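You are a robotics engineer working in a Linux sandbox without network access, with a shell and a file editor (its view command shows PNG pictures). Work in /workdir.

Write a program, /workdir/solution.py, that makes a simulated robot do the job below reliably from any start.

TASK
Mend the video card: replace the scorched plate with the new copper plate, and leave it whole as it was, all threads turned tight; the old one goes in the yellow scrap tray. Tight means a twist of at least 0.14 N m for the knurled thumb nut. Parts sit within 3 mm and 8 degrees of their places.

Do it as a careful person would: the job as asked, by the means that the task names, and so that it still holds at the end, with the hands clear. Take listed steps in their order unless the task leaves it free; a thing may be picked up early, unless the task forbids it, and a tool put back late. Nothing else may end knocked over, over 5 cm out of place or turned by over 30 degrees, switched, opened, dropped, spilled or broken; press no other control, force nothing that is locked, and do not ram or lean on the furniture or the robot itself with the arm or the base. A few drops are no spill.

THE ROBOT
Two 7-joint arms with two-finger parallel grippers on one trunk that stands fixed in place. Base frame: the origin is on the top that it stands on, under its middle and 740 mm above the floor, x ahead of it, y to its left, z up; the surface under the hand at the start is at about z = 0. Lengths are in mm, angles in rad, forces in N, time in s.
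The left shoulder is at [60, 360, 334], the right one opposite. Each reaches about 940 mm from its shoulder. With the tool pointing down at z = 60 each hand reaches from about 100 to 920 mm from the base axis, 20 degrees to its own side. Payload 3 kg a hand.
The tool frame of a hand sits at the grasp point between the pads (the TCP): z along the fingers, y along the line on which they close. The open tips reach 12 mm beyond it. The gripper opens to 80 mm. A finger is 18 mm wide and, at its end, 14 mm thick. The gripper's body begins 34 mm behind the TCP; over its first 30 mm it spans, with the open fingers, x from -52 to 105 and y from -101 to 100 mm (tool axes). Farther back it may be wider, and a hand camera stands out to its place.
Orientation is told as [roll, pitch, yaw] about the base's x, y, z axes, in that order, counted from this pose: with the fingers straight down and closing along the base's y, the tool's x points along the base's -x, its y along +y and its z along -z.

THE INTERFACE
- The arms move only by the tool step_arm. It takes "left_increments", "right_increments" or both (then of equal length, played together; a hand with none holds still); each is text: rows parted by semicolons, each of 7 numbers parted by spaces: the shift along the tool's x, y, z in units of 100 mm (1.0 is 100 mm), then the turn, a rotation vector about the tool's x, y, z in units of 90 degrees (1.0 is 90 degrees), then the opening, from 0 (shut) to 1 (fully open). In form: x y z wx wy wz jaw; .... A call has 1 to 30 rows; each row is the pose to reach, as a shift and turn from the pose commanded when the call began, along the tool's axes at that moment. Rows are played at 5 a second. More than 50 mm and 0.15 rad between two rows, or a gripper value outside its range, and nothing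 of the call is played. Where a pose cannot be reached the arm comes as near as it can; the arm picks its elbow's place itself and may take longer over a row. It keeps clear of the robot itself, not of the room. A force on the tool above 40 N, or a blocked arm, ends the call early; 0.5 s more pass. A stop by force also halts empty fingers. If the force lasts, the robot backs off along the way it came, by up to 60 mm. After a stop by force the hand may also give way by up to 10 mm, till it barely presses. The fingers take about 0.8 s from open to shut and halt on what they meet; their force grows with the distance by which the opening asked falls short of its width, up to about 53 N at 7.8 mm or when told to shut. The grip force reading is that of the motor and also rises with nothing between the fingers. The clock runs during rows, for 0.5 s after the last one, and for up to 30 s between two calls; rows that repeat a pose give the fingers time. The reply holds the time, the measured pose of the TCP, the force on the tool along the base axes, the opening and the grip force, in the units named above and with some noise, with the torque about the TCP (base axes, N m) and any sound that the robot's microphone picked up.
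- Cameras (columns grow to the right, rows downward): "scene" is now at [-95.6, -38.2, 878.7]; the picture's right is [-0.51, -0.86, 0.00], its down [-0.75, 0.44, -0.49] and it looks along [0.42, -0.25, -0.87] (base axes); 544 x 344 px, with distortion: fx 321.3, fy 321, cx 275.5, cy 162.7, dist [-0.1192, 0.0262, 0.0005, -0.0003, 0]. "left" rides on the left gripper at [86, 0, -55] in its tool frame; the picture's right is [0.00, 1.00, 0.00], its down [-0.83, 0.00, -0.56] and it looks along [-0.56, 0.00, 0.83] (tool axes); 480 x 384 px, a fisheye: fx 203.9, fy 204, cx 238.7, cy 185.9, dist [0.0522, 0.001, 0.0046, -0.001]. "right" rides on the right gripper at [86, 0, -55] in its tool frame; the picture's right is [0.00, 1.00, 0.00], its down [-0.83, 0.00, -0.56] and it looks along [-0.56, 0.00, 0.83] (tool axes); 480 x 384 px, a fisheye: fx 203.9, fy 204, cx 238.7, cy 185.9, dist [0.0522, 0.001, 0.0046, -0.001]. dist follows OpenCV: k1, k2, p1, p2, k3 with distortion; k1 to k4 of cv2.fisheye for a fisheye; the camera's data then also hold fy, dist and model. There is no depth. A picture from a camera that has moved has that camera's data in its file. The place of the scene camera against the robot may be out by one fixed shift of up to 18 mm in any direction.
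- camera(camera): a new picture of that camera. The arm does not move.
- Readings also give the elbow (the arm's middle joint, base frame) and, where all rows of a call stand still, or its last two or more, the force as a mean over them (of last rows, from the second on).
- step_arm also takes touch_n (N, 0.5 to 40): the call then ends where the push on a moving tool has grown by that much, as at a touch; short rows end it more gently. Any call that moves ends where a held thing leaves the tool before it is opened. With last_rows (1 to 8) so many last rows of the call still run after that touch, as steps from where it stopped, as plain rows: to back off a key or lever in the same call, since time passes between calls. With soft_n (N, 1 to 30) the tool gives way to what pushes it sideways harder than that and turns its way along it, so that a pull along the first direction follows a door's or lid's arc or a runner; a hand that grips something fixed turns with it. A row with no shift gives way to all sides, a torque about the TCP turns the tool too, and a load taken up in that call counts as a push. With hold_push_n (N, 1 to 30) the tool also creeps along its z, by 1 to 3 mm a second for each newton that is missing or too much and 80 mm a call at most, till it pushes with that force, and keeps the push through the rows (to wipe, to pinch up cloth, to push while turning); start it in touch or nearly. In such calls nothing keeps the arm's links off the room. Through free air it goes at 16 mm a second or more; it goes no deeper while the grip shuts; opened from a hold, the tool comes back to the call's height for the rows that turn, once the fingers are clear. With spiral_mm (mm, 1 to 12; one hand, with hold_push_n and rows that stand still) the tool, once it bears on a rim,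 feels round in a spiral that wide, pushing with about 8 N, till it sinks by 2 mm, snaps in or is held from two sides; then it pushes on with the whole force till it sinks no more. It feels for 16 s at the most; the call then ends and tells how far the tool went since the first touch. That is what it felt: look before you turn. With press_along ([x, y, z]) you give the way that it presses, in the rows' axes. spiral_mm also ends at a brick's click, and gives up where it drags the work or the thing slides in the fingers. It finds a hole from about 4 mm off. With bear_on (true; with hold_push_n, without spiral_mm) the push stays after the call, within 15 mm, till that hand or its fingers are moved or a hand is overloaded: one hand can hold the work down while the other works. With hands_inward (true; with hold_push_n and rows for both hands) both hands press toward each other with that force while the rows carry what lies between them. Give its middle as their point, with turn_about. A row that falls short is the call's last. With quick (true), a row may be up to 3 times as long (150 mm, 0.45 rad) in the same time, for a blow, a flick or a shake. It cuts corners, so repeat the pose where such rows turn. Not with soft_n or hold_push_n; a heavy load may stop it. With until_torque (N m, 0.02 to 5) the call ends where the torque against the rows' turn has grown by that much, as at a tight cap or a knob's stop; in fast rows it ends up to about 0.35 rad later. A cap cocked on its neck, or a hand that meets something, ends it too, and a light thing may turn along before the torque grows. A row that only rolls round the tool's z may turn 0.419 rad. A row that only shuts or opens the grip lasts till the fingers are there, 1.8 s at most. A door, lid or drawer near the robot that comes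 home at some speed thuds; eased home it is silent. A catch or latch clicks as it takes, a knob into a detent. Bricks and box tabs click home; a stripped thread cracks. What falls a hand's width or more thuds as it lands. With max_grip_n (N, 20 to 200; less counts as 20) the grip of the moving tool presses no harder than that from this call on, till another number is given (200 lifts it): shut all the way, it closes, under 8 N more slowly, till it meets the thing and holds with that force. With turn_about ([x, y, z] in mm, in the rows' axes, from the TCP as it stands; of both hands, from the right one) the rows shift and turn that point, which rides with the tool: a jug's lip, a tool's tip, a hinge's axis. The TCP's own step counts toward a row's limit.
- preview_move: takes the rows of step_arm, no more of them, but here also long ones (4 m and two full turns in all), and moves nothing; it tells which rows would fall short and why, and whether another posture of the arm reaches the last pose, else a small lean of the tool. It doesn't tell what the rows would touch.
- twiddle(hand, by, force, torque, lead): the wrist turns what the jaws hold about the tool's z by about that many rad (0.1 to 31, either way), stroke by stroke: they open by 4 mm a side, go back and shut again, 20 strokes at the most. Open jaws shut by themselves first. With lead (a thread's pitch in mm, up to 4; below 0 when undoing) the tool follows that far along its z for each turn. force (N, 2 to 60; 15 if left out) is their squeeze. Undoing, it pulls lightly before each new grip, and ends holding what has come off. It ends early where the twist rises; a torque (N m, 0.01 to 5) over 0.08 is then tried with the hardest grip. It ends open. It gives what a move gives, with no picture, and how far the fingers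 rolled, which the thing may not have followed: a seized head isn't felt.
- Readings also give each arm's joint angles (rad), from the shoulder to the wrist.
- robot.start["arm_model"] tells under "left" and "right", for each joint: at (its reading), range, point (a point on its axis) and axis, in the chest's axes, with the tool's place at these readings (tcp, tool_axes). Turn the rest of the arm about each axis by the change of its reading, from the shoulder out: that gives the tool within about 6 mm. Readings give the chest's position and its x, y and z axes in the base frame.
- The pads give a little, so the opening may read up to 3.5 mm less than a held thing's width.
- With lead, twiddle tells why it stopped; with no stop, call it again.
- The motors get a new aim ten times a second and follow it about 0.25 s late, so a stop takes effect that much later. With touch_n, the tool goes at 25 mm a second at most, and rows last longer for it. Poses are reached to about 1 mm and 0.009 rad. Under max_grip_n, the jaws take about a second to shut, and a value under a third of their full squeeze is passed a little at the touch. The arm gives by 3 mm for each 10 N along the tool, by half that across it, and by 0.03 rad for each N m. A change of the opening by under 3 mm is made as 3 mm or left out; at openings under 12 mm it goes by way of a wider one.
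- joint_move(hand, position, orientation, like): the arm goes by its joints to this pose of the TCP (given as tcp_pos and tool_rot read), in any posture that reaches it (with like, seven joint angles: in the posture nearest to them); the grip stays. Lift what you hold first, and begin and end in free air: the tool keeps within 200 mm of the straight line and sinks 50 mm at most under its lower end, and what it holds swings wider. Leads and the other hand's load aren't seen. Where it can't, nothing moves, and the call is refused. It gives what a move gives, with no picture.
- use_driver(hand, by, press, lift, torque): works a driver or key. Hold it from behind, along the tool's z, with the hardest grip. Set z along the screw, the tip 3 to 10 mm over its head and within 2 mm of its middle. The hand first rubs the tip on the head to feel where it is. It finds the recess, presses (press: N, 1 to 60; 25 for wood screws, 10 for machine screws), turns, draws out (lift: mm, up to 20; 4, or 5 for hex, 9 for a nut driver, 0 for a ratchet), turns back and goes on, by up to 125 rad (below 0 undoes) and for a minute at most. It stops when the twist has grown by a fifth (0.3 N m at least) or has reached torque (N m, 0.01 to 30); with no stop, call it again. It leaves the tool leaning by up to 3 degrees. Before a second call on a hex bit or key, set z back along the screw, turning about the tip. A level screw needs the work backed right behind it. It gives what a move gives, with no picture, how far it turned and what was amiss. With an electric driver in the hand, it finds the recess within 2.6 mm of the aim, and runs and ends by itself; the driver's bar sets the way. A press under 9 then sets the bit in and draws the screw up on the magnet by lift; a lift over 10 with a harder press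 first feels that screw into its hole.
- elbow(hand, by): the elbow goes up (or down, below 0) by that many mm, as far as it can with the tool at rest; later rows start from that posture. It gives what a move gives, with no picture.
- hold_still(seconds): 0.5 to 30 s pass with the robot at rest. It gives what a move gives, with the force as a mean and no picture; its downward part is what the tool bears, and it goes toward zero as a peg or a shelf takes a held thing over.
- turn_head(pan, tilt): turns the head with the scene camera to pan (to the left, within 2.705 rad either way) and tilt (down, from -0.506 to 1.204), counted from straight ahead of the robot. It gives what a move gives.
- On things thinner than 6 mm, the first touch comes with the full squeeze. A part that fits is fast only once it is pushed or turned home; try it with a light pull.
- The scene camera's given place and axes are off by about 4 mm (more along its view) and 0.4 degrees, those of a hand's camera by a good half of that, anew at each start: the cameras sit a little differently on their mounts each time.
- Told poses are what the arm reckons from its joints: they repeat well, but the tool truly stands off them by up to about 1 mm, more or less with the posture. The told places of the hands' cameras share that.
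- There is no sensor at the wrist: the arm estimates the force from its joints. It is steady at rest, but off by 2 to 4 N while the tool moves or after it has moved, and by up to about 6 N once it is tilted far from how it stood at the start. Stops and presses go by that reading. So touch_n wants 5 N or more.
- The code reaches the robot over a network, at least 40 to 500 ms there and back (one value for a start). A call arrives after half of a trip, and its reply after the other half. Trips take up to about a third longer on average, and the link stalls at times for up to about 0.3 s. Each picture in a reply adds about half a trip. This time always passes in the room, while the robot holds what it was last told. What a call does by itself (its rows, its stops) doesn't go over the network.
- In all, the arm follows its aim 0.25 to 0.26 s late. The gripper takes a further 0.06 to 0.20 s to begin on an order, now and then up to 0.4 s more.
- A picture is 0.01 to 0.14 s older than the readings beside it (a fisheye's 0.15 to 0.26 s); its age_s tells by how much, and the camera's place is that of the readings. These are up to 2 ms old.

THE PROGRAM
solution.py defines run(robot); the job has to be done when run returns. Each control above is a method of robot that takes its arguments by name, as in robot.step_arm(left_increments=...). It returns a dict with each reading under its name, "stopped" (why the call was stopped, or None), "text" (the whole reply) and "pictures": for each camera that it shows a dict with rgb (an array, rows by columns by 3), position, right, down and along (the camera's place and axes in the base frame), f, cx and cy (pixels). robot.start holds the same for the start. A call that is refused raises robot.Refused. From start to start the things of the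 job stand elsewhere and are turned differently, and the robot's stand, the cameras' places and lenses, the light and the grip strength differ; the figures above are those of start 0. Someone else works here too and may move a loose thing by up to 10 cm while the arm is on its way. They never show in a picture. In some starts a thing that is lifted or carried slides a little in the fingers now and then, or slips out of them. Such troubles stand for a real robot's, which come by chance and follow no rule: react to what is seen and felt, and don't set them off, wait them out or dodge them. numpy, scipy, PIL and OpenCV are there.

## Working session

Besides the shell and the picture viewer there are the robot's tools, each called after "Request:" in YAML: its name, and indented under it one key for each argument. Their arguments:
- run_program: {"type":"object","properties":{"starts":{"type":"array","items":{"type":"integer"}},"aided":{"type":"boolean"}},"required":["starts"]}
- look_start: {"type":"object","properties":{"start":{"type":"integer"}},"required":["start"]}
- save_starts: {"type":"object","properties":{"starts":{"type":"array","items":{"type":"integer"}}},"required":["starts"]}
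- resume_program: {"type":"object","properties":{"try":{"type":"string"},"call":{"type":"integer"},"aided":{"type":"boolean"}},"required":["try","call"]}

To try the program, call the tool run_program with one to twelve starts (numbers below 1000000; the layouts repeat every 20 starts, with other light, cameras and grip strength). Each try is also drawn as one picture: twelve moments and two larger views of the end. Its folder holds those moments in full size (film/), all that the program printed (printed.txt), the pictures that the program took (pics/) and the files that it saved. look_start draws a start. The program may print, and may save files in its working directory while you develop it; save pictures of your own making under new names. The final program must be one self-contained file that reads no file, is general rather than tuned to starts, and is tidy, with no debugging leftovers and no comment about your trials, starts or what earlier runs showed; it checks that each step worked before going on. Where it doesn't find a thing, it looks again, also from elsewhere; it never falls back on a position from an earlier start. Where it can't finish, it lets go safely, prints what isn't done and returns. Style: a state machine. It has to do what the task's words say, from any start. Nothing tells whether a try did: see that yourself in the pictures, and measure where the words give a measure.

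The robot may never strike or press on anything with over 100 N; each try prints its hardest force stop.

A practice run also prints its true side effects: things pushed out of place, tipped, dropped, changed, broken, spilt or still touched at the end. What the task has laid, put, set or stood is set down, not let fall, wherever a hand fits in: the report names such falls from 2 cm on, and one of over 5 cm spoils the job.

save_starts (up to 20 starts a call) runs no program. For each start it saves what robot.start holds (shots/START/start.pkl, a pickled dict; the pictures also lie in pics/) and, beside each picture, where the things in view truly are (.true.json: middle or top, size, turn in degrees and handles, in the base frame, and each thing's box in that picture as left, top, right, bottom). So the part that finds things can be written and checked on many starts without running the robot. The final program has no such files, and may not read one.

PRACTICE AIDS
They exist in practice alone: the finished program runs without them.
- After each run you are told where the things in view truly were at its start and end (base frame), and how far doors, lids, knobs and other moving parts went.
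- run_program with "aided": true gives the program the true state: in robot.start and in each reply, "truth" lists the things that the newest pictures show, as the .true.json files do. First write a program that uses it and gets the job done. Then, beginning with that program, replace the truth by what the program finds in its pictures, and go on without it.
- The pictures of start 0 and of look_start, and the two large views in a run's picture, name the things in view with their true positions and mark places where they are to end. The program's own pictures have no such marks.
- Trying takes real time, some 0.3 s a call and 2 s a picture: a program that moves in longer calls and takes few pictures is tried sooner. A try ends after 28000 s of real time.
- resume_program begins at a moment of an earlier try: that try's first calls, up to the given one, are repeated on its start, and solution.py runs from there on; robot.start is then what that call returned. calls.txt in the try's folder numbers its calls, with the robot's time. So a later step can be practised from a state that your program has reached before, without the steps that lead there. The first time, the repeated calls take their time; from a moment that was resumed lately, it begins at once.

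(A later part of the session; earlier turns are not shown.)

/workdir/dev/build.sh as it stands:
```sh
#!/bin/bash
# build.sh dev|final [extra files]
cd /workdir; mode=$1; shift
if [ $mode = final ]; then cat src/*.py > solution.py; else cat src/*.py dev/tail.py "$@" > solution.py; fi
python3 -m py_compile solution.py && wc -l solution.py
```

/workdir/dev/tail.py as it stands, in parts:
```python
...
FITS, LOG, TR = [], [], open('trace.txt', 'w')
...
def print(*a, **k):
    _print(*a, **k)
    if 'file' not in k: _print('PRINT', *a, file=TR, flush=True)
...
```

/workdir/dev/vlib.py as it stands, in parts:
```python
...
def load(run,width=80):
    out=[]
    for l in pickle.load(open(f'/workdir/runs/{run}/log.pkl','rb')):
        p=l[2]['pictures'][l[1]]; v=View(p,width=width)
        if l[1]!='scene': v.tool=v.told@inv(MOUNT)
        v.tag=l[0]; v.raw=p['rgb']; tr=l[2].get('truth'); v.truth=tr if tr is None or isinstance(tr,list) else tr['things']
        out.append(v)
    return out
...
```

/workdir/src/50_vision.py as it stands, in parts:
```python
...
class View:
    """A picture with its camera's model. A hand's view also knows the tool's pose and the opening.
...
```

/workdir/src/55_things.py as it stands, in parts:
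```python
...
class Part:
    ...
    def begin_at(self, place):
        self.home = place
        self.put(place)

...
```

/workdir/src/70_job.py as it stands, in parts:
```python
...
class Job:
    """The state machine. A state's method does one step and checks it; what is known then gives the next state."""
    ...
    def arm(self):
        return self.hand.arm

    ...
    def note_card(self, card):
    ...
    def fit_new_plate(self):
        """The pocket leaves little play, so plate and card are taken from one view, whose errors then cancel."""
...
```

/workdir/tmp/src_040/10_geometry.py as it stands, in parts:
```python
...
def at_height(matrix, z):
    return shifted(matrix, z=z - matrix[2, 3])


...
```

```bash
cd /workdir && ls runs/041_start106 runs/041_start106/film; tail -30 runs/041_start106/printed.txt | cut -c1-300; sed -n 1,120p src/55_things.py
```

```text
runs/041_start106:
calls.txt
film
film.png
fits.pkl
log.pkl
pics
printed.txt
solution.py
trace.txt

runs/041_start106/film:
00_0s.png
01_32s.png
02_74s.png
03_119s.png
04_169s.png
05_237s.png
06_295s.png
07_404s.png
08_556s.png
09_685s.png
10_803s.png
11_933s.png
Traceback (most recent call last):
  File "solution.py", line 2345, in run
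    try: JOB.run()
         ~~~~~~~^^
  File "solution.py", line 1834, in run
    getattr(self, state.name.lower())()
    ~~~~~~~~~~~~~~~~~~~~~~~~~~~~~~~~~^^
  File "solution.py", line 2380, in _stress
    raise SystemError('stress done')
SystemError: stress done

end t933 calls 526
# ----------------------------------------------------------------------------- the things of the job

STUD_SPACING = 86.0
BOARD_TOP = 12.0
STUD_TOP = 65.5
SHROUD_TOP = 52.0
FAN_TOP = 48.0
SEAT_TOP = 20.0
NUT_TOP = 76.0
NUT_LOOSE_TOP = 81.0
NUT_AXIS_DEPTH = 9.75
HOLDER_TOP = 19.0
TRAY_FLOOR = 4.0
LEAFLET_WIDTH = 420.0
LEAFLET_LEAN = 0.47
CLEAR_FIT = 0.85
LEANS = tuple(pose(turn=turn) for turn in ((0, 0, 0), (0.3, 0, 0), (-0.3, 0, 0), (0, 0.2, 0), (0, -0.2, 0)))
# (x, y, top, length, width) of the card's base, lugs, board, edge connector, pocket and clamps.
CARD_PIECES = ((0, 0, 5, 226, 92), (0, 0, 9, 268, 24), (0, 0, 12, 202, 70), (-23, -38, 12, 88, 8), (0, 0, 17, 46, 46),
               (70, 38, 16, 18, 15), (70, -38, 16, 18, 15), (-70, 38, 16, 18, 15))


def shroud_walls():
    rim = rectangle(160, 58, 4)
    sides, ends = rim[rim[:, 2] == 0], rim[(rim[:, 2] != 0) & (np.abs(rim[:, 1]) > 11)]
    fans = [wall(circle(x, 22.6, 32, -1), 0, np.nan) for x in (-33, 33)]
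    return np.vstack([wall(sides, 0, -10.5), wall(ends, 0, np.nan), *fans])


def sink_walls():
    """Its two eyes and their necks, the fins next to the fans, its sides, and the fans' hubs and screws."""
    ring, neck, block = circle(86, 8, 24), rectangle(158, 13.6, 2), rectangle(125.8, 58, 4)
    fin = block[block[:, 2] > 0] * (1, 1, -1, 1)
    screws = [circle(33 + x, 1.9, 4) + (0, y, 0, 0) for x in (-21.6, 21.6) for y in (-21.6, 21.6)]
    eye = np.vstack([ring[ring[:, 0] > 82], circle(86, 3.1, 12, -1), neck[(neck[:, 0] > 73) & (neck[:, 2] == 0)]])
    end = np.vstack([wall(eye, -25, -25), wall(fin, -12, -12), wall(np.vstack([circle(33, 8.1, 12), *screws]), 0, 0)])
    return np.vstack([end, end * (-1, 1, -1, 1, 1, 1), wall(block[block[:, 2] == 0][::3], -8, -28)])


def card_walls():
    """The long sides of its base, its edge connector, its clamps and its memory chips."""
    base = rectangle(226, 92, 6)
    walls = [wall(base[base[:, 2] == 0], 5, 0), wall(rectangle(87, 8, 4) + (-23, -38.5, 0, 0), 11.8, 10)]
    walls += [wall(rectangle(16, 13, 4) + (x, y, 0, 0), 16, 16) for x, y in ((70, 37), (70, -37), (-70, 37))]
    walls += [wall(rectangle(12, 14, 4) + (x, y, 0, 0), 13, 13) for x in (-52, -36, 36, 52) for y in (-16, 16)]
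    return np.vstack(walls)


def lying_nut_outline(eye):
    """The rims, the hole and the flanks of a nut with its axis along x, as far as it doesn't hide them itself."""
    eye = eye + (0, 0, NUT_AXIS_DEPTH)
    towards, distance = math.atan2(eye[2], eye[1]), math.hypot(eye[1], eye[2])
    rows = []
    for x, radius, count in ((9, 9.9, 24), (-9, 9.9, 24), (-15, 6.6, 16), (9, 2.6, 8), (-15, 2.6, 8)):
        edge_on = abs(eye[0] - x) < 0.3 * distance
        rows += [(x, radius, angle, np.sign(x)) for angle in np.arange(count) * 2 * math.pi / count
                 if not edge_on or radius * math.cos(angle) > 3]
    for radius, xs in ((9.9, range(-8, 9, 2)), (6.6, (-14, -12.5, -11))):
        rows += [(x, radius, side * math.acos(min(1.0, radius / distance)), 0) for x in xs for side in (-1, 1)]
    x, radius, angle, end = np.array(rows).T
    cos, sin = np.cos(angle + towards), np.sin(angle + towards)
    points = np.stack([x, radius * cos, radius * sin], -1)
    rays = points + np.linspace(1, 28, 14)[:, None, None] * (eye - points) / norm(eye - points, axis=-1, keepdims=True)
    girth = 9.6 * (np.abs(rays[..., 0]) < 8.8) + 6.3 * (np.abs(rays[..., 0] + 11.8) < 3)
    seen = (norm(rays[..., 1:], axis=-1) >= girth).all(0)
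    normals, tangents = np.stack([end, cos, sin], -1), np.stack([end == 0, -sin * end, cos * end], -1)
    return points[seen] - (0, 0, NUT_AXIS_DEPTH), normals[seen], tangents[seen]


def unrolled(place):
    """A lying nut's pose turned about its axis, so that its top is up."""
    axis = place @ level(0, 0, -NUT_AXIS_DEPTH)
    return level(*axis[:3, 3], yaw_of(axis)) @ pose(turn=(0, -math.asin(axis[2, 0]), 0)) @ level(0, 0, NUT_AXIS_DEPTH)


def grip_pose(yaw, depth, along, pitch):
    """The tool in a part's frame, with its camera's side raised by pitch and its tips so deep under the top."""
    tip = 12 * math.cos(pitch) + 9 * abs(math.sin(pitch))
    return level(0, 0, 0, yaw) @ level(along, 0, tip - depth) @ FINGERS_DOWN @ pose(turn=(0, pitch, 0))


@dataclasses.dataclass(eq=False)
class Kind:
    """A kind of thing, how it looks and how it is gripped. A thing's pose is that of the middle of its top."""

    size: tuple
    period: float  # the turn that leaves it the same, 0 if any does
    face: tuple  # the size of its top
    colour: object
    outline: object  # a function of the eye, or rows of walls
    channels: tuple  # images in which its outline may show
    patches: tuple = ()  # (x, length, width) of what has its colour, if not the whole top
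    pieces: tuple = None  # as a box has them
    tries: int = 2  # of fitting the outline, from guesses a little apart
    sure: float = 0.45  # the least share of the outline that must show
    rests: tuple = LEANS  # ways in which it may lie on something uneven, from a pose that fits roughly
    blur: float = 0.0  # what one view can't tell of its place
    lean: float = 0.75  # how far it may lean while it is carried
    opening: float = 80.0
    holds: tuple = ()  # (cost, depth, shift along it, pitch) of its grips
    spares: tuple = ()  # (frame, width, holds) of grips that will only do to lay it aside

    def __post_init__(self):
        yaws = sorted({*self.same_looks().round(6), round(math.pi, 6)})
        self.grips = [(cost, grip_pose(yaw, *hold)) for cost, *hold in self.holds for yaw in yaws]
        self.spare_grips, self.spare_widths = [], {}
        for (frame, width, holds), yaw in itertools.product(self.spares, yaws):
            for cost, *hold in holds:
                grip = frame @ grip_pose(yaw, *hold)
                self.spare_grips.append((cost, grip))
                self.spare_widths[id(grip)] = width
        if not callable(self.outline):
            self.outline = walls_outline(self.outline, self.face)
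        self.patches = self.patches or ((0, *self.face),)
        self.is_long = self.size[0] > 2 * self.size[1]
        self.depth = max((hold[1] for hold in self.holds), default=0.0)
        spans = (np.linspace(-side, side, 2 + side // 20) / 2 for side in self.size[:2])
        self.underside = grid(*spans, -self.size[2]).reshape(-1, 3)
        self.body = np.vstack([self.underside * (1, 1, share) for share in (0, 0.5, 1)])
```

View /workdir/runs/041_start106/film/11_933s.png

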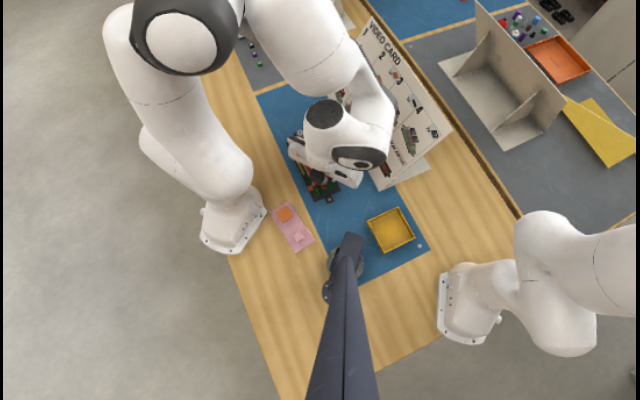

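```bash
cd /workdir && cat dev/tail.py; sed -n 120,310p src/55_things.py
```

```text
# ---- development tracing
import pickle, time, traceback
np.set_printoptions(linewidth=220, suppress=True, precision=2)
FITS, LOG, TR = [], [], open('trace.txt', 'w')
def rep(m): return np.r_[m[:3, 3], np.degrees(turn_of(m))].round(2)
def trace(*a): print(*a, file=TR, flush=True)
class Spy:
    def __init__(self, robot):
        self.r, self.start, self.Refused, self.n, self.clock, self.truth = robot, robot.start, robot.Refused, 0, 0, {}
        self.cpu = time.process_time()
    def __getattr__(self, name):
        f = getattr(self.r, name)
        def call(**k):
            self.n += 1
            if self.clock > TIME_CAP: raise SystemError('time cap')
            t_before = self.clock + time.process_time() - self.cpu
            try: r = f(**k)
            except self.Refused as e:
                trace('   #%d' % self.n, name, 'REFUSED', np.array(k.get('like', [])), np.array(k.get('position', [])), str(e)[:200]); raise
            self.clock = r.get('clock', self.clock); self.cpu = time.process_time()
            T = r.get('truth') or []
            T = [t for t in (T if isinstance(T, list) else T['things']) if 'centre' in t]
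            if name == 'camera':
                arm = JOB.arms.get(k['camera'])
                LOG.append(dict(n=self.n, cam=k['camera'], pic=r['pictures'][k['camera']], truth=T, state=STATE[0], tool=arm and arm.tool.copy(), width=arm and arm.width, shift=arm and arm.lens_shift.copy(), white=arm and np.median(arm.whites, 0)))
                trace('   #%d picture %d' % (self.n, len(LOG) - 1), '; '.join('%s %s y%s t%s' % (t['name'].split()[0] if 'plate' in t['name'] else t['name'].split()[-1], t['centre'], t['yaw'], t['tilt']) for t in T if any(w in t['name'] for w in WATCH[0])))
            elif name == 'preview_move':
                if 'short' in r['text']: trace('   #%d preview' % self.n, r['text'][:230])
            else:
                h = k.get('hand') or ('left' if 'left_increments' in k else 'right')
                opt = {a: b for a, b in k.items() if 'incr' not in a and a not in ('hand', 'position', 'orientation', 'like', 'press_along')}
                rows = k.get(h + '_increments', '').count(';') + 1
                extra = ' | '.join(l for l in r['text'].split('\n') if not l.startswith(('left', 'right', 'chest', 'head', 'clock')))[:260]
                trace('   #%d t%.0f %s %s' % (self.n, self.clock, h[0], 'rows%d' % rows if name == 'step_arm' else name), opt or '', r[h + '_tcp_pos'], r[h + '_tool_rot'], 'F', r[h + '_force'], 'Mz', r[h + '_moment'][2], 'w', r[h + '_grip_width'], np.array(r[h + '_joint angles']), 'dev %.2f' % np.abs(np.array(k['like']) - r[h + '_joint angles']).max() if name == 'joint_move' else '', extra)
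            return r
        return call
STATE, WATCH = [''], [()]
def wrap_method(cls, name, before=None, after=None):
    f = getattr(cls, name)
    def g(self, *a, **k):
        if before: before(self, *a, **k)
        t0 = time.process_time()
        r = f(self, *a, **k)
        if after: after(self, r, time.process_time() - t0, *a, **k)
        return r
    setattr(cls, name, g)
for _s in State:
    if hasattr(Job, _s.name.lower()):
        def _b(self, _s=_s):
            STATE[0] = _s.name; trace('==', _s.name, self.part and self.part.name, self.arm.hand, 't%.0f' % self.robot.clock)
            if _s.name == 'RECOVER': return
            WATCH[0] = ('nut',) if 'NUT' in _s.name else ('shroud', 'sink', 'fan') if 'COOLER' in _s.name else ('scorched', 'tray') if 'OLD' in _s.name else ('copper',) if 'NEW' in _s.name else ()
        wrap_method(Job, _s.name.lower(), _b)
KINDS = {id(v): k for k, v in globals().items() if isinstance(v, Kind)}
wrap_method(Kind, 'fit', after=lambda s, r, t, views, place, *a, **k: (trace('  fit', KINDS[id(s)], len(views), rep(r[0]), 'q%.2f' % r[1], 'moved', rep(inv(place) @ r[0])), FITS.append((KINDS[id(s)], len(LOG), len(views), place, a, r))))
wrap_method(Room, 'plans', after=lambda s, r, t, *a, **k: trace('  plans', len(r), '%.1fs' % t, *([r[0][0], 'slack %.1f' % s.slack_along(a[0], [r[0][0]], r[0][1][:1] + densify(r[0][1], 30, 0.3))[0]] if r else [])))
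wrap_method(Handling, 'slide', after=lambda s, r, t: trace('  slide %.2f' % r, rep(s.held)))
wrap_method(Handling, 'insert', after=lambda s, r, t, target, *a: trace('  insert', True, 'over %.2f' % s.height_over(target), rep(inv(target) @ s.arm.tool @ s.held)))
wrap_method(Job, 'calibrate', after=lambda s, r, t, *a: trace('  calibrated', r is not None and rep(r), s.arm.lens_shift * [1, 1, 1, 1000, 1000, 1000]))
wrap_method(Job, 'ease', after=lambda s, r, t, h: trace('  ease', h, round(r, 1), '%.1fs' % t))
_leaf = find_leaflet
def find_leaflet(views, card):
    r = _leaf(views, card); trace('  leaflet', None if r is None else rep(r @ level(0, 96.5))); return r
_print = print
def print(*a, **k):
    _print(*a, **k)
    if 'file' not in k: _print('PRINT', *a, file=TR, flush=True)
def run(robot):
    global JOB
    spy = Spy(robot); JOB = Job(spy)
    try: JOB.run()
    except Exception:
        trace(traceback.format_exc()); _print(traceback.format_exc()[-600:])
    finally:
        pickle.dump(LOG, open('log.pkl', 'wb')); pickle.dump(FITS, open('fits.pkl', 'wb')); _print('end t%.0f calls %d' % (spy.clock, spy.n))
MOST_TROUBLES_IN_A_STEP = 8
TIME_CAP = 3000

    def width_in(self, grip):
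        return self.spare_widths.get(id(grip), self.size[1])

    def same_looks(self):
        return np.arange(0, 2 * math.pi - 0.01, self.period or math.pi / 6)

    def fit(self, views, guess, spread=LYING_FLAT, frame=None):
        """The pose near a guess that fits the views, and how sure it is that this thing lies there."""
        spread = tuple(spread[:5]) + (spread[5] if self.period else 1e-5,)
        axes, chance, best = guess if frame is None else frame, np.random.default_rng(0), (guess, 0.0)
        face = np.array([grid(*(np.linspace(-side, side, 8) / 2 for side in size)) + (x, 0, 0)
                         for x, *size in self.patches])
        for attempt, channel in zip(range(self.tries), itertools.cycle(self.channels)):
            nudge = chance.normal(0, np.minimum(spread, (3, 3, 4, 0.03, 0.03, 0.04))) * (attempt >= len(self.channels))
            start = axes @ pose(nudge[:3], nudge[3:]) @ inv(axes) @ guess
            place, quality, _ = fit_outline(views, self, channel, start, spread, 7.0, frame)
            if frame is None:
                quality *= min(1.0, float(mean_of(colour_at(views, self.colour, carry(place, face)), least=8)) / 0.45)
            if quality > best[1] + 0.03:
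                best = place, quality
            if quality > CLEAR_FIT:
                break
        return best

    def fit_held(self, view, guess):
        """The same for a thing between the pads, where it can do little but sink and, if it is long, tip.

        From straight above its sinking doesn't show.
        """
        ray = guess[:3, 3] - view.eye
        spread = (1.2, 1, 0.1 + 10 * (1 - ray[2] ** 2 / (ray @ ray)), 0.005, 0.3 if self.is_long else 0.005, 0.01)
        return self.fit([view], guess, spread, level(*view.tool[:3, 3], yaw_of(view.tool)))

    def guesses(self, views, near, z, reach, count=4):
        """Poses at a height round a point where the thing's colour shows in about its shape."""
        step = max(2.0, self.face[1] / 12)
        offsets = np.arange(-reach - self.face[0], reach + self.face[0], step)
        points = grid(near[0] + offsets, near[1] + offsets, z)
        seen = mean_of(colour_at(views, self.colour, points), 0).astype(np.float32)
        half = math.ceil(0.75 * self.face[0] / step) + 3
        patch = grid(*[np.arange(-half, half + 1) * step] * 2)
        yaws, scores = np.arange(0, max(self.period, 0.1), 0.13), []
        for yaw in yaws:
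            turned = carry(level(0, 0, 0, -yaw), patch)[..., :2]
            beyond = np.min([(np.abs(turned - (x, 0)) - np.array(size) / 2).max(-1) for x, *size in self.patches], 0)
            inside, round_it = beyond < 0, (beyond > step) & (beyond < 4 * step)
            kernel = inside / inside.sum() - round_it / round_it.sum()
            scores.append(cv2.filter2D(seen, -1, kernel.astype(np.float32)))
        score = np.max(scores, 0) * (norm(points[..., :2] - near[:2], axis=-1) < reach)
        for _ in range(count):
            cell = np.unravel_index(score.argmax(), score.shape)
            if score[cell] < 0.12:
                return
            yaw = yaws[np.argmax([layer[cell] for layer in scores])]
            for turn in np.arange(8) * math.pi / 4 if self.period > math.pi else (0,):
                yield level(*points[cell], yaw + turn)
            score[norm(points - points[cell], axis=-1) < 0.7 * self.face[0]] = 0

    def find(self, views, near, z, reach, spread=LYING_FLAT):
        """The pose of the thing within reach of a point, or None."""
        fits = [self.fit(views, guess, spread) for guess in self.guesses(views, near, z, reach)]
        place, quality = max(fits, key=lambda fit: fit[1], default=(None, 0.0))
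        return place if quality > self.sure else None


NUT_WALLS = np.vstack([wall(circle(0, 9.9, 24), 0, 0), wall(circle(0, 2.6, 8, -1), 0, 0)])
PLATE_WALLS = np.vstack([wall(rectangle(40, 40, 3), 0, 0), wall(rectangle(40, 40, 3), np.nan, -6)])
PLATE_HOLDS = ((0, 4.5, 0, 0.0), (5, 4.5, 0, 0.2), (10, 4.5, 0, 0.4), (14, 4.5, 0, 0.5), (17, 4.5, 0, 0.58),
               (19, 4.5, 0, 0.65), (21, 4.5, 0, 0.72), (18, 3, 8, 0.3), (18, 3, -8, -0.3), (20, 3, 8, 0.45),
               (22, 3, 8, 0.58), (24, 3, 12, 0.52), (25, 3, 12, 0.62))
SHROUD = Kind((188, 58, 29), math.pi, (160, 58), red, shroud_walls(), (redness,),
              pieces=((0, 0, 0, 160, 58, 29), (0, 0, 0, 188, 16, 29)),
              holds=((0, 11, 0, 0.0), (6, 11, 15, 0.0), (8, 11, 0, 0.15), (9, 11, 25, 0.15), (12, 11, 38, 0.2),
                     (16, 11, 52, 0.25), (18, 11, 52, 0.4), (10, 7, 0, 0.0), (22, 11, 68, 0.2)),
              spares=((np.eye(4), 16, ((28, 11, 91, 0.0), (30, 11, 92.5, 0.2))),))
SINK = Kind((188, 58, 28), math.pi, (118, 52), deep_blue, sink_walls(), (any_colour, whiteness),
            patches=((-33, 11, 11), (33, 11, 11)), tries=24, sure=0.55, lean=0.35,
            pieces=((0, 0, 0, 118, 52, 8), (0, 0, -8, 126, 58, 20), (0, 0, -25, 188, 16, 3)),
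            holds=((0, 24, 0, 0.15), (3, 24, 12, 0.2), (7, 24, 24, 0.25), (13, 24, 36, 0.3), (16, 24, 42, 0.2),
                   (19, 24, 48, 0.2), (24, 24, 53, 0.2), (9, 20, 0, 0.1), (14, 15, 0, 0.0), (24, 15, 22, 0.1)))
NUT = Kind((20, 20, 24), 0, (17, 17), pale, NUT_WALLS, (whiteness, any_colour), tries=12, sure=0.6, blur=2.5,
           opening=38.0, holds=((0, 20, 0, 0.0), (5, 20, 0, -0.12), (9, 20, 0, 0.25), (13, 10, 0, 0.0)))
# A lying nut's pose is that of the top of its knob. A slanting grip lets the hand stand it up on its stud.
LYING_NUT = Kind((30, 20, 19), 2 * math.pi, (18, 12), pale, lying_nut_outline, (any_colour, whiteness),
                 pieces=((-3, 0, 0, 24, 20, 19),), sure=0.55, lean=1.9, opening=38.0,
                 rests=tuple(level(0, 0, 0, yaw) @ pose(turn=(0, pitch, 0))
                             for yaw in (0, math.pi) for pitch in (0, 0.35, -0.35)),
                 holds=((0, 17, 2.5, 0.72), (2, 17, 2.5, 0.62), (6, 17, -1.5, -0.42), (10, 17, 1, 0.3),
                        (14, 17, 0, 0.0), (7, 13, 2.5, 0.72), (12, 13, -1.5, -0.42), (16, 12, 0, 0.0)),
                 spares=[(level(-3 * math.sin(turn), 0, 0, turn), width, ((cost, 16, 0, 0.0), (cost + 6, 12, 0, 0.0)))
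                         for turn, width, cost in zip(np.arange(1, 8) * math.pi / 8, (26, 29, 29, 24, 29, 29, 26),
                                                      (24, 30, 26, 18, 26, 30, 24))])
KNOB_IN_NUT = pose((0, 0, -9), (0, -math.pi / 2, 0)) @ level(0, 0, NUT_AXIS_DEPTH)
NEW_PLATE = Kind((40, 40, 6), math.pi / 2, (40, 40), copper, PLATE_WALLS, (any_colour, warmth), tries=8,
                 opening=51.0, holds=PLATE_HOLDS)
OLD_PLATE = Kind((40, 40, 6), math.pi / 2, (40, 40), brown, wall(rectangle(40, 40, 3), 0, np.nan), (warmth, darkness),
                 blur=2.0, opening=51.0, holds=PLATE_HOLDS)
TRAY = Kind((104, 104, 24), math.pi / 2, (104, 104), yellow, wall(rectangle(104, 104, 8), 0, -24), (yellowness,),
            pieces=((0, 0, -20, 104, 104, 4), (50, 0, 0, 4, 104, 24), (-50, 0, 0, 4, 104, 24),
                    (0, 50, 0, 104, 4, 24), (0, -50, 0, 104, 4, 24)))
BARE_CARD = Kind((226, 92, 0), 2 * math.pi, (0, 0), None, card_walls(), (any_colour,))


class Part:
    """A loose thing: where it is, where it was at first, and how far it has been dealt with."""

    def __init__(self, name, kind, room):
        self.name, self.kind, self.room = name, kind, room
        self.place = self.home = None
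        self.fitted = self.tight = False

    def put(self, place):
        self.place = place
        self.room.low[self.name] = Box(place, self.kind.size, self.kind.pieces)

    def begin_at(self, place):
        self.home = place
        self.put(place)

    def is_at(self, place, within):
        return norm(self.place[:3, 3] - place[:3, 3]) < within

    def is_parked(self):
        return self.place[2, 3] < self.kind.size[2] + 4


def red_patches(view):
    """Where a view shows large red patches on a blue ground, the likeliest first."""
    count, labels = cv2.connectedComponents(cv2.dilate(red(view).astype(np.uint8), np.ones((3, 3))))
    found = []
    for label in range(1, count):
        pixels = np.argwhere(labels == label)[:, ::-1]
        middle = view.on_plane(pixels.mean(0), SHROUD_TOP)
        if len(pixels) > 25 and norm(middle[:2]) < 900:
            ground = mean_of(colour_at([view], blue, middle * (1, 1, 0) + grid(*[np.linspace(-130, 130, 14)] * 2)))
            found.append((len(pixels) * (float(ground) + 0.02), middle))
    return [middle for _, middle in sorted(found, key=lambda item: -item[0])]


def find_leaflet(views, card):
    """The pose of the middle of the leaflet's lower edge, with y pointing behind it, or None.

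    Seen from the front it is a pale band of known width with the coloured table before and beside it.
    """
    step, half = 5.0, LEAFLET_WIDTH / 2
    offsets = np.arange(-600, 600, step)
    x, y = np.moveaxis(grid(np.arange(-56, 57) * step, np.arange(-8, 9) * step)[..., :2], -1, 0)
    band = (np.abs(x) < half) & (y > 0) & (y < 30)
    before = (np.abs(x) < half) & (y < 0) & (y > -30)
    beside = (np.abs(x) > half + 12) & (np.abs(y - 5) < 20)
    ground = grid(offsets, offsets)
    seen = mean_of(colour_at(views, paper, carry(card, ground)), 0).astype(np.float32)
    best, best_score = None, 0.45
    for yaw in np.arange(-0.7, 0.7, 0.02):
        cells = (carry(level(0, 0, 0, yaw), ground)[..., :2] - offsets[0]) / step
        turned = cv2.remap(seen, cells.astype(np.float32), None, cv2.INTER_LINEAR)
        inside, *outside = (cv2.filter2D(turned, -1, (part / part.sum()).astype(np.float32))
                            for part in (band, before, beside & (x < 0), beside & (x > 0)))
        score = inside - outside[0] - 0.25 * (outside[1] + outside[2])
        score *= (np.abs(ground[..., 0]) < 250) & (np.abs(ground[..., 1] - 210) < 160)
        cell = np.unravel_index(score.argmax(), score.shape)
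        if score[cell] > best_score:
            best, best_score = card @ level(0, 0, 0, yaw) @ level(*ground[cell]), score[cell]
    return best


def leaflet_solids(edge):
    face = edge @ pose(turn=(-LEAFLET_LEAN, 0, 0)) @ level(0, 10, 300)
    return [Box(face, (LEAFLET_WIDTH + 30, 20, 300)), Box(edge @ level(0, 170, 268), (LEAFLET_WIDTH + 30, 70, 268))]


def holder_solid(views, plate):
    """The copper plate lies on one of two posts on a pink board."""
    far_half = grid(np.linspace(0, 65, 8), np.linspace(-28, 28, 7), -8)
    ways = [at_height(plate, 13) @ level(0, 0, 0, yaw) @ level(39, 0) for yaw in NEW_PLATE.same_looks()]
    holder = max(ways, key=lambda way: mean_of(colour_at(views, pink, carry(way, far_half))))
    return Box(holder, (150, 70, 13), ((0, 0, -8, 150, 70, 5), (-39, 0, 0, 24, 24, 13), (39, 0, 0, 24, 24, 13)))


def card_solids(card):
    pieces = [(x, y, top - 18, length, width, top) for x, y, top, length, width in CARD_PIECES]
    solids = {'board': Box(card @ level(0, 0, 18), (262, 86, 18), pieces),
              'bracket': Box(card @ level(-101, 0, 28), (4, 76, 28))}
    for end in (-1, 1):
        solids[f'stud {end}'] = Box(card @ level(end * STUD_SPACING, 0, STUD_TOP), (8, 8, STUD_TOP))
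    return solids
```

```bash
cd /workdir && dev/build.sh dev && cat dev/dry.py; python3 -m pyflakes solution.py 2>&1 | head
```

```text
2351 solution.py
"""Offline dry run of the planning for a layout."""
exec(open('/workdir/dev/t12.py').read().split("if __name__")[0])
import inspect,os
class Bot:
    class Refused(Exception): pass
    def __init__(s,i): s.start=pickle.load(open(f'/workdir/shots/{i}/start.pkl','rb'))
OUT=[]; SWITCH=[True]
def say(*a): OUT.append(' '.join(str(x) for x in a))
def fam(q): return ('F+' if q[4]>1.7 else 'F-' if q[4]<-1.7 else 'n')
def play(self,rows,**o):
    tools=densify([self.tool]+[t for t,_ in rows],30,0.3)
    c=follow(self.hand,[self.joints],tools)[0]
    self.minslack=min(getattr(self,'minslack',99),self.room.slack(self.hand,c).min())
    if np.isnan(c[-1]).any():
        k=np.isnan(c[:,0]).argmax(); say('SHORT',[f.function for f in inspect.stack()[1:5]],'%d/%d'%(k,len(c)),tools[k][:3,3].round(),c[k-1] if k else self.joints)
        if k: self.joints=self.room.joints[self.hand]=c[k-1]; self.tool=tools[k-1]
        self.aim=self.tool.copy(); return False
    self.joints=self.room.joints[self.hand]=c[-1]; self.aim,self.jaw=rows[-1]; self.tool=self.aim.copy(); self.stopped=None
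    return True
def hop(self,q):
    self.joints=self.room.joints[self.hand]=q; self.aim=tool_pose(self.hand,q); self.tool=self.aim.copy(); self.hops=getattr(self,'hops',0)+1; return True
Arm.play,Arm.hop,Arm.can_follow,Arm.look=play,hop,(lambda s,p:True),(lambda s:None)
Kind.fit=lambda s,v,p,*a,**k:(p,1.0)
Handling.holds=lambda s:True
Handling.slide=lambda s:0.0
def set_down(s,t): s.arm.move(t@inv(s.held)); s.release()
def insert(s,t,*a): s.arm.move(t@inv(s.held)); return True
Handling.set_down,Handling.insert=set_down,insert
_lifts=Handling.lifts
def lifts(s,*a): say('HIGH'); return _lifts(s,*a)
Handling.lifts=lifts
def make(i,force=None):
    room,card,L=room_for(i); job=Job(Bot(i)); R=job.room
    def colour(views,c,points):
        p=carry(inv(card),points); m=(p[...,0]>-310)|(p[...,1]<-75); m&=(p[...,1]>-340)&(p[...,1]<400)&(p[...,0]<440)
        for f in [Box(level(10, y, 80), (210, 190, 80)) for y in (-360, 360)]: m&=f.ground_distance(points)>0
        m&=np.min([s.ground_distance(points) for s in room.tall[:1]+[Box(card,(262,86,1)),Box(tray,(104,104,1)),Box(L['copper plate']@level(39,0),(150,70,1))]],0)>0
        m&=norm(points[...,:2],axis=-1)>55
        return m[None]*1.0
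    globals()['colour_at']=colour
    tray=card@level(288,121,24)
    def survey():
        for arm in job.arms.values(): arm.rise(345)
        job.use(min(SIDE,key=lambda h:norm(card[:3,3]-shoulder(h))))
        job.hand.look_round(card[:3,3],OVERVIEW_HEIGHT)
        R.tall=room.tall; job.tray.begin_at(tray); job.new_plate.begin_at(shifted(at_height(L['copper plate'],19),*eval(os.environ.get('PL','0,0')))); job.note_card(card)
        R.low['holder']=Box(at_height(L['copper plate'],13)@level(39,0),(150,70,13),((0,0,-8,150,70,5),(-39,0,0,24,24,13),(39,0,0,24,24,13)))
        e={h:round(job.ease(h),1) for h in SIDE}; best=force or max(SIDE,key=e.get); say(e)
        if best!=job.arm.hand: job.use(best); job.hand.look_round(card[:3,3],OVERVIEW_HEIGHT)
        say('low views',len(job.hand.look_round(card[:3,3],TRAVEL_HEIGHT+5)))
        job.surveyed=True
    def undo():
        g,s=job.hand.take_up_turning(job.part,-1); say('stroke %.1f tilt %.2f'%(s,tilt_of(g))); a=job.arm; a.play([(t,0) for t in rolled(a.aim,s,9)])
        job.part.put(a.tool@inv(g)); job.hand.take_hold(job.part,g)
    def tighten():
        g,s=job.hand.take_up_turning(job.part,1); say('stroke %.1f tilt %.2f'%(s,tilt_of(g))); job.part.put(job.part.home); job.part.tight=True
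    job.survey,job.undo_nut,job.tighten_nut=survey,undo,tighten
    return job,card
def dry(i,force=None,until=None,verbose=True):
    job,card=make(i,force); state=State.SURVEY; short=[]; failed=None
    while state is not State.DONE and state is not until:
        t0=time.time(); OUT.clear(); part=job.part; name=state.name+(str(job.nuts.index(part)) if 'NUT' in state.name else '')
        for a in job.arms.values(): a.hops=0; a.minslack=99
        try: getattr(job,state.name.lower())(); state,job.part=job.next_step()
        except Trouble as e:
            print(i,job.arm.hand,name,part and part.name,'TROUBLE',e,*OUT,'%.0fs'%(time.time()-t0),flush=True)
            job.step=state; job.troubles.append((state,part))
            if job.troubles.count((state,part))>(2 if SWITCH[0] else 0) or job.hand.carried is not None: break
            for a in job.arms.values(): a.calibrated=True
            job.work_round(part); short.append('<'+job.arm.hand+'>'); continue
        line='%s %s hops %d slack %.0f %.0fs'%(name,fam(job.arm.joints),job.arm.hops,job.arm.minslack,time.time()-t0)
        if verbose: print(i,job.arm.hand,line,*OUT,rep(inv(card)@part.place)[[0,1,5]].round() if 'PARK' in name else '',flush=True)
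        short.append('!'*('HIGH' in OUT)+'S'*any('SHORT' in o for o in OUT)+'%s/%d/%.0f/%.0fs'%(fam(job.arm.joints),job.arm.hops,job.arm.minslack,time.time()-t0))
    if not verbose: print(i,job.arm.hand,state.name,*short,flush=True)
    return job,card
if __name__=='__main__' and sys.argv[0].endswith('dry.py'):
    for a in sys.argv[1].split(','):
        dry(int(a.rstrip('lr')),{'l':'left','r':'right'}.get(a[-1]),verbose=len(sys.argv)>2)
python3.13: No module named pyflakes
```

```bash
cd /workdir && cat src/50_vision.py
```

```text
# ----------------------------------------------------------------------------- seeing

HAND_CAMERA = np.array([86.0, 0.0, -55.0])


class View:
    """A picture with its camera's model. A hand's view also knows the tool's pose and the opening.

    Its value is the brightness as a multiple of the picture's usual one.
    """

    def __init__(self, picture, lens_shift=np.zeros(6), tool=None, width=80.0, white=np.ones(3)):
        self.told = level(*picture['position'])
        axes = np.array([picture['right'], picture['down'], picture['along']], float).T
        self.told[:3, :3] = Rotation.from_matrix(axes).as_matrix()
        self.focal = np.array([picture['f'], picture.get('fy', picture['f'])], float)
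        self.centre = np.array([picture['cx'], picture['cy']], float)
        self.dist = np.array(picture['dist'], float)
        self.fisheye = picture['model'] == 'fisheye'
        self.tool, self.width = tool, width
        self.rgb = cv2.GaussianBlur(np.asarray(picture['rgb'] / white, np.float32), (0, 0), 0.7)
        self.hue, self.saturation, value = cv2.split(cv2.cvtColor(self.rgb, cv2.COLOR_RGB2HSV))
        self.value = value / np.median(value[value > 25])
        self.correct(lens_shift)

    def correct(self, lens_shift):
        self.camera = self.told @ pose(lens_shift[:3], lens_shift[3:])
        self.eye = self.camera[:3, 3]

    def bend(self, radius):
        """The lens's factor on an angle from the axis (fisheye) or on its tangent."""
        terms = self.dist if self.fisheye else self.dist[[0, 1, 4]]
        return 1 + sum(k * radius ** (2 * i + 2) for i, k in enumerate(terms))

    def project(self, points):
        local = (np.asarray(points, float) - self.eye) @ self.camera[:3, :3]
        sideways = norm(local[..., :2], axis=-1, keepdims=True) + 1e-9
        angle = np.arctan2(sideways, local[..., 2:])
        radius = angle if self.fisheye else np.tan(np.minimum(angle, 1.0))
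        return local[..., :2] / sideways * radius * self.bend(radius) * self.focal + self.centre

    def on_plane(self, pixels, z):
        flat = (np.asarray(pixels, float) - self.centre) / self.focal
        radius = bent = norm(flat, axis=-1, keepdims=True) + 1e-9
        for _ in range(10):
            radius = bent / self.bend(radius)
        angle = radius if self.fisheye else np.arctan(radius)
        ray = np.concatenate([flat / bent * np.sin(angle), np.cos(angle)], -1) @ self.camera[:3, :3].T
        return self.eye + ray * (self.eye[2] - z) / np.maximum(-ray[..., 2:], 0.02)

    def shows(self, points):
        """Which points lie in the picture and are not hidden by the camera's own hand."""
        pixels = self.project(points)
        shown = ((pixels > 3) & (pixels < np.array(self.rgb.shape[1::-1]) - 4)).all(-1)
        if self.tool is None:
            return shown
        shown &= norm(pixels - self.centre, axis=-1) < 228
        ray = carry(inv(self.tool), points) - HAND_CAMERA
        shown &= ray[..., 2] > -0.37 * ray[..., 0]
        for x in (11, 0, -11):
            share = (x - HAND_CAMERA[0]) / np.minimum(ray[..., 0], -1e-6)
            y, z = np.abs(share * ray[..., 1]) - self.width / 2, HAND_CAMERA[2] + share * ray[..., 2]
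            shown &= ~((share < 1.05) & (z < 15) & (y > -3) & (y < 26 - 0.6 * z))
        return shown

    def sample(self, image, pixels):
        grid = np.asarray(pixels, np.float32).reshape(-1, 2)
        rows = np.resize(grid, (len(grid) // 1024 + 1, 1024, 2))
        values = cv2.remap(np.asarray(image, np.float32), rows, None, cv2.INTER_LINEAR, borderMode=cv2.BORDER_REPLICATE)
        return values.reshape(-1, *image.shape[2:])[:len(grid)].reshape(np.shape(pixels)[:-1] + image.shape[2:])


def white_of(picture):
    """A hand camera's colour cast, from the white body of the hand at the bottom of its picture."""
    body = np.median(picture['rgb'][-40:-10, 150:330].reshape(-1, 3), 0) + 1.0
    return body / body.mean()


def colour_at(views, colour, points):
    """For each view and point: 1 where it has the colour, 0 where not, nan where it isn't shown."""
    return np.array([np.where(view.shows(points), view.sample(colour(view), view.project(points)), np.nan)
                     for view in views])


def mean_of(values, axis=None, least=1):
    """The mean of what is known, and 0 where too little is."""
    known = np.isfinite(values).sum(axis)
    return np.where(known >= least, np.nansum(values, axis) / np.maximum(known, 1), 0.0)


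def hue_within(view, middle, spread):
    return np.abs(wrap(view.hue - middle, 360)) < spread


def red(view):
    return hue_within(view, 2, 12) & (view.saturation > 0.36) & (view.value > 0.3)


def copper(view):
    return hue_within(view, 23, 8) & (view.saturation > 0.46) & (view.value > 0.55)


def brown(view):
    return hue_within(view, 22, 18) & (view.saturation > 0.15) & (view.value < 0.95)


def yellow(view):
    return hue_within(view, 42, 9) & (view.saturation > 0.6) & (view.value > 0.3)


def blue(view):
    return hue_within(view, 204, 20) & (view.saturation > 0.28) & (view.value > 0.2)


def deep_blue(view):
    return hue_within(view, 219, 14) & (view.saturation > 0.36) & (view.value > 0.3)


def wood(view):
    return hue_within(view, 39, 9) & (np.abs(view.saturation - 0.44) < 0.16) & (view.value > 0.6)


def pink(view):
    return hue_within(view, 337, 27) & (np.abs(view.saturation - 0.2) < 0.1) & (view.value > 0.6)


def bare(view):
    return blue(view) | wood(view)


def pale(view):
    return (view.saturation < 0.22) & (view.value > 0.6)


def paper(view):
    return (view.saturation < 0.27) * np.clip(view.value / 0.7, 0, 1) ** 2


def redness(view):
    return view.rgb[..., 0] - view.rgb[..., 1]


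def warmth(view):
    return view.rgb[..., 0] - view.rgb[..., 2]


def yellowness(view):
    return (view.rgb[..., 0] + view.rgb[..., 1]) / 2 - 2 * view.rgb[..., 2]


def whiteness(view):
    return view.rgb.min(-1)


def darkness(view):
    return -view.rgb.max(-1)


def any_colour(view):
    return view.rgb


def rectangle(length, width, spacing):
    """Points round a rectangle, its corners left out, with their outward normals."""
    rim = []
    for normal, reach, span in (((1, 0), length, width), ((-1, 0), length, width),
                                ((0, 1), width, length), ((0, -1), width, length)):
        for along in np.linspace(-span / 2, span / 2, round(span / spacing) + 2)[1:-1]:
            rim.append((normal[0] * reach / 2 + normal[1] * along, normal[1] * reach / 2 + normal[0] * along, *normal))
    return np.array(rim)


def circle(x, radius, count, outward=1):
    angles = (np.arange(count) + 0.5) * 2 * math.pi / count
    cos, sin = np.cos(angles), np.sin(angles)
    return np.stack([x + radius * cos, radius * sin, outward * cos, outward * sin], -1)


def wall(rim, top, foot):
    """Rows (x, y, normal x, normal y, top, foot) of an upright wall; facing the camera, it ends at its foot."""
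    return np.column_stack([rim, np.tile([top, foot], (len(rim), 1))])


def walls_outline(walls, face):
    """The outline of a thing made of upright walls under a top of some size.

    An outline is a function of where the eye is. It gives points (nan if hidden), outward normals and tangents.
    """
    normals = np.column_stack([walls[:, 2:4], np.zeros(len(walls))])

    def outline(eye):
        facing = ((eye[:2] - walls[:, :2]) * walls[:, 2:4]).sum(-1) > 0
        points = np.column_stack([walls[:, :2], np.where(facing, walls[:, 5], walls[:, 4])])
        at_top = points + (eye - points) * (points[:, 2:] / (points[:, 2:] - eye[2]))
        points[(points[:, 2] < 0) & (np.abs(at_top[:, :2]) < np.array(face) / 2).all(-1)] = np.nan
        return points, normals, np.cross(normals, (0, 0, 1))

    return outline


def outline_seen(kind, place, view):
    """The points, normals and tangents of what a view shows of a thing's outline; None if that is too little."""
    points, normals, tangents = kind.outline(carry(inv(place), view.eye))
    shown = view.shows(carry(place, np.nan_to_num(points))) & ~np.isnan(points[:, 2])
    return (points[shown], normals[shown], tangents[shown]) if shown.mean() >= 0.2 else None


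def find_edges(view, image, place, points, normals, tangents, reach):
    """Where a grey image falls off across an outline, or a coloured one changes: pixels, normals and strengths."""
    pixels = view.project(carry(place, points))
    along = view.project(carry(place, points + 0.1 * tangents)) - pixels
    across = along[:, ::-1] * (1, -1) / (norm(along, axis=-1, keepdims=True) + 1e-9)
    outward = view.project(carry(place, points + 0.1 * normals)) - pixels
    across *= np.where((across * outward).sum(-1, keepdims=True) < 0, -1, 1)
    width = np.clip(reach * view.focal[0] / norm(carry(place, points) - view.eye, axis=-1), 2, 30)[:, None]
    steps = np.arange(-math.ceil(width.max()) - 1.5, math.ceil(width.max()) + 2, 0.5)
    line = pixels[:, None] + steps[:, None] * across[:, None]
    profile = sum(view.sample(image, line + side * across[:, None, ::-1] * (1, -1)) for side in (-1, 0, 1)) / 3
    fall, steps = profile[:, :-4] - profile[:, 4:], steps[2:-2]
    if fall.ndim == 3:
        fall = norm(fall, axis=-1) / 2
    best = np.clip((fall * np.exp(-(steps / width) ** 2 / 2) * (np.abs(steps) <= width)).argmax(1), 1, len(steps) - 2)
    before, peak, after = (fall[np.arange(len(best)), best + i] for i in (-1, 0, 1))
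    offset = steps[best] + 0.5 * np.clip((after - before) / np.maximum(4 * peak - 2 * before - 2 * after, 1e-3), -1, 1)
    return pixels + offset[:, None] * across, across, peak


KNOWN_PLACE = (3, 3, 2, 0.004, 0.004, 0.01)
LYING_FLAT = (30, 30, 1e-3, 1e-5, 1e-5, 0.5)
LEVEL_ANYWHERE = (30, 30, 30, 1e-5, 1e-5, 0.5)
ANY_POSE = (30, 30, 30, 0.3, 0.3, 0.5)
LENS_SPREAD = (3, 3, 3, 0.001, 0.001, 0.001)


def fit_outline(views, kind, channel, start, spread=LYING_FLAT, reach=8.0, frame=None, calibrate=False):
    """Moves a thing's outline onto the edges in views. Gives its pose and the share of it that lies on edges.

    The spread tells how freely it shifts and turns, in its own frame or in the given one.
    With calibrate, the views' camera is corrected as well, and the correction is given third.
    """
    images = [channel(view) for view in views]
    spread = np.array(tuple(spread) + (LENS_SPREAD if calibrate else ()), float)
    change, frame = np.zeros(len(spread)), start if frame is None else frame

    def placed(values):
        for view in views if calibrate else ():
            view.correct(values[6:])
        return frame @ pose(values[:3], values[3:6]) @ inv(frame) @ start

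    def misses(values):
        trial = placed(values)
        return np.concatenate([((view.project(carry(trial, points)) - pixels) * across).sum(-1)
                               for view, points, pixels, across, _ in found])

    for window in (reach, reach, reach / 2, reach / 4, 1.0, 0.7):
        place, found = placed(change), []
        for view, image in zip(views, images):
            seen = outline_seen(kind, place, view)
            if seen is not None:
                found.append((view, seen[0], *find_edges(view, image, place, *seen, window)))
        if not found:
            return place, 0.0, change[6:]
        strength = np.concatenate([item[4] for item in found])
        trust = np.clip(strength / max(12.0, 0.6 * np.median(strength)), 0, 1) ** 2
        miss = misses(change)
        slope = np.stack([misses(change + 1e-4 * unit) - miss for unit in np.eye(len(change))], -1) / 1e-4 * spread
        step = np.zeros(len(change))
        for scale in np.geomspace(max(0.6, window), 0.6, 6):
            weight = trust / (1 + ((miss + slope @ step) / scale) ** 2) ** 2 / scale ** 2
            weighted = slope.T * weight
            step = -np.linalg.solve(weighted @ slope + np.eye(len(step)), weighted @ miss + change / spread)
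        change = change + step * spread
    scales = [view.focal[0] / norm(carry(place, points) - view.eye, axis=-1) for view, points, *_ in found]
    on_edges = (np.abs(misses(change)) < np.maximum(1.0, 0.35 * np.concatenate(scales))) & (trust > 0.2)
    return placed(change), float(on_edges.mean()), change[6:]
```

```bash
cd /workdir && cat > tmp/smoke.py <<'E'
import os,pickle,sys
os.chdir('/workdir/tmp')
src=''.join(open('/workdir/src/'+f).read() for f in sorted(os.listdir('/workdir/src')) if f.endswith('.py'))
exec(src)
np.set_printoptions(suppress=True,precision=2,linewidth=200)
run='040_start122'
LOG=pickle.load(open(f'/workdir/runs/{run}/log.pkl','rb')); FITS=pickle.load(open(f'/workdir/runs/{run}/fits.pkl','rb'))
idx=[i for i,l in enumerate(LOG) if l['state']=='FIT_NEW_PLATE']; print(idx)
for f in FITS:
    if f[1]-1 in idx: print(f[0],f[1]-1,f[3][:3,3],f[5][0][:3,3],round(f[5][1],2))
class Bot:
    class Refused(Exception): pass
    start=pickle.load(open('/workdir/shots/2/start.pkl','rb'))
job=Job(Bot())
old=[f for f in FITS if f[0]=='OLD_PLATE'][0][3]
job.note_card(at_height(old,0)); job.new_plate.begin_at(old)
views=[View(LOG[i]['pic'],LOG[i]['shift'],LOG[i]['tool'],LOG[i]['width'],LOG[i]['white']) for i in idx[-2:]]
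views.append(views[-1])
held=[f for f in FITS if f[0]=='NEW_PLATE' and f[1]-1==idx[-2]][0][3]
job.new_plate.place=held
job.arm.look=lambda:views.pop(0)
job.bring_over_seat=lambda p:old
job.hand.insert=lambda t,*a:print('insert',t[:3,3],a,job.hand.held[:3,3])
job.hand.release=lambda:None
job.fit_new_plate(); print(job.new_plate.fitted,job.new_plate.place[:3,3])
E
OMP_NUM_THREADS=1 python3 tmp/smoke.py; awk 'length>120' src/*.py
```

```text
[24, 25, 26, 27]
NEW_PLATE 24 [ 218.92 -487.56   19.  ] [ 219.36 -487.23   19.  ] 1.0
NEW_PLATE 25 [ 219.26 -487.42   53.6 ] [ 219.52 -487.43   54.15] 1.0
NEW_PLATE 26 [ 246.97 -280.73   64.17] [ 246.67 -280.89   65.  ] 1.0
NEW_PLATE 27 [ 246.65 -281.28   20.  ] [ 247.12 -280.8    20.  ] 0.94
insert [ 246.99 -280.31   20.  ] (3, 1.5) [ 2.81 -0.16 17.14]
True [ 247.12 -280.8    20.  ]
```

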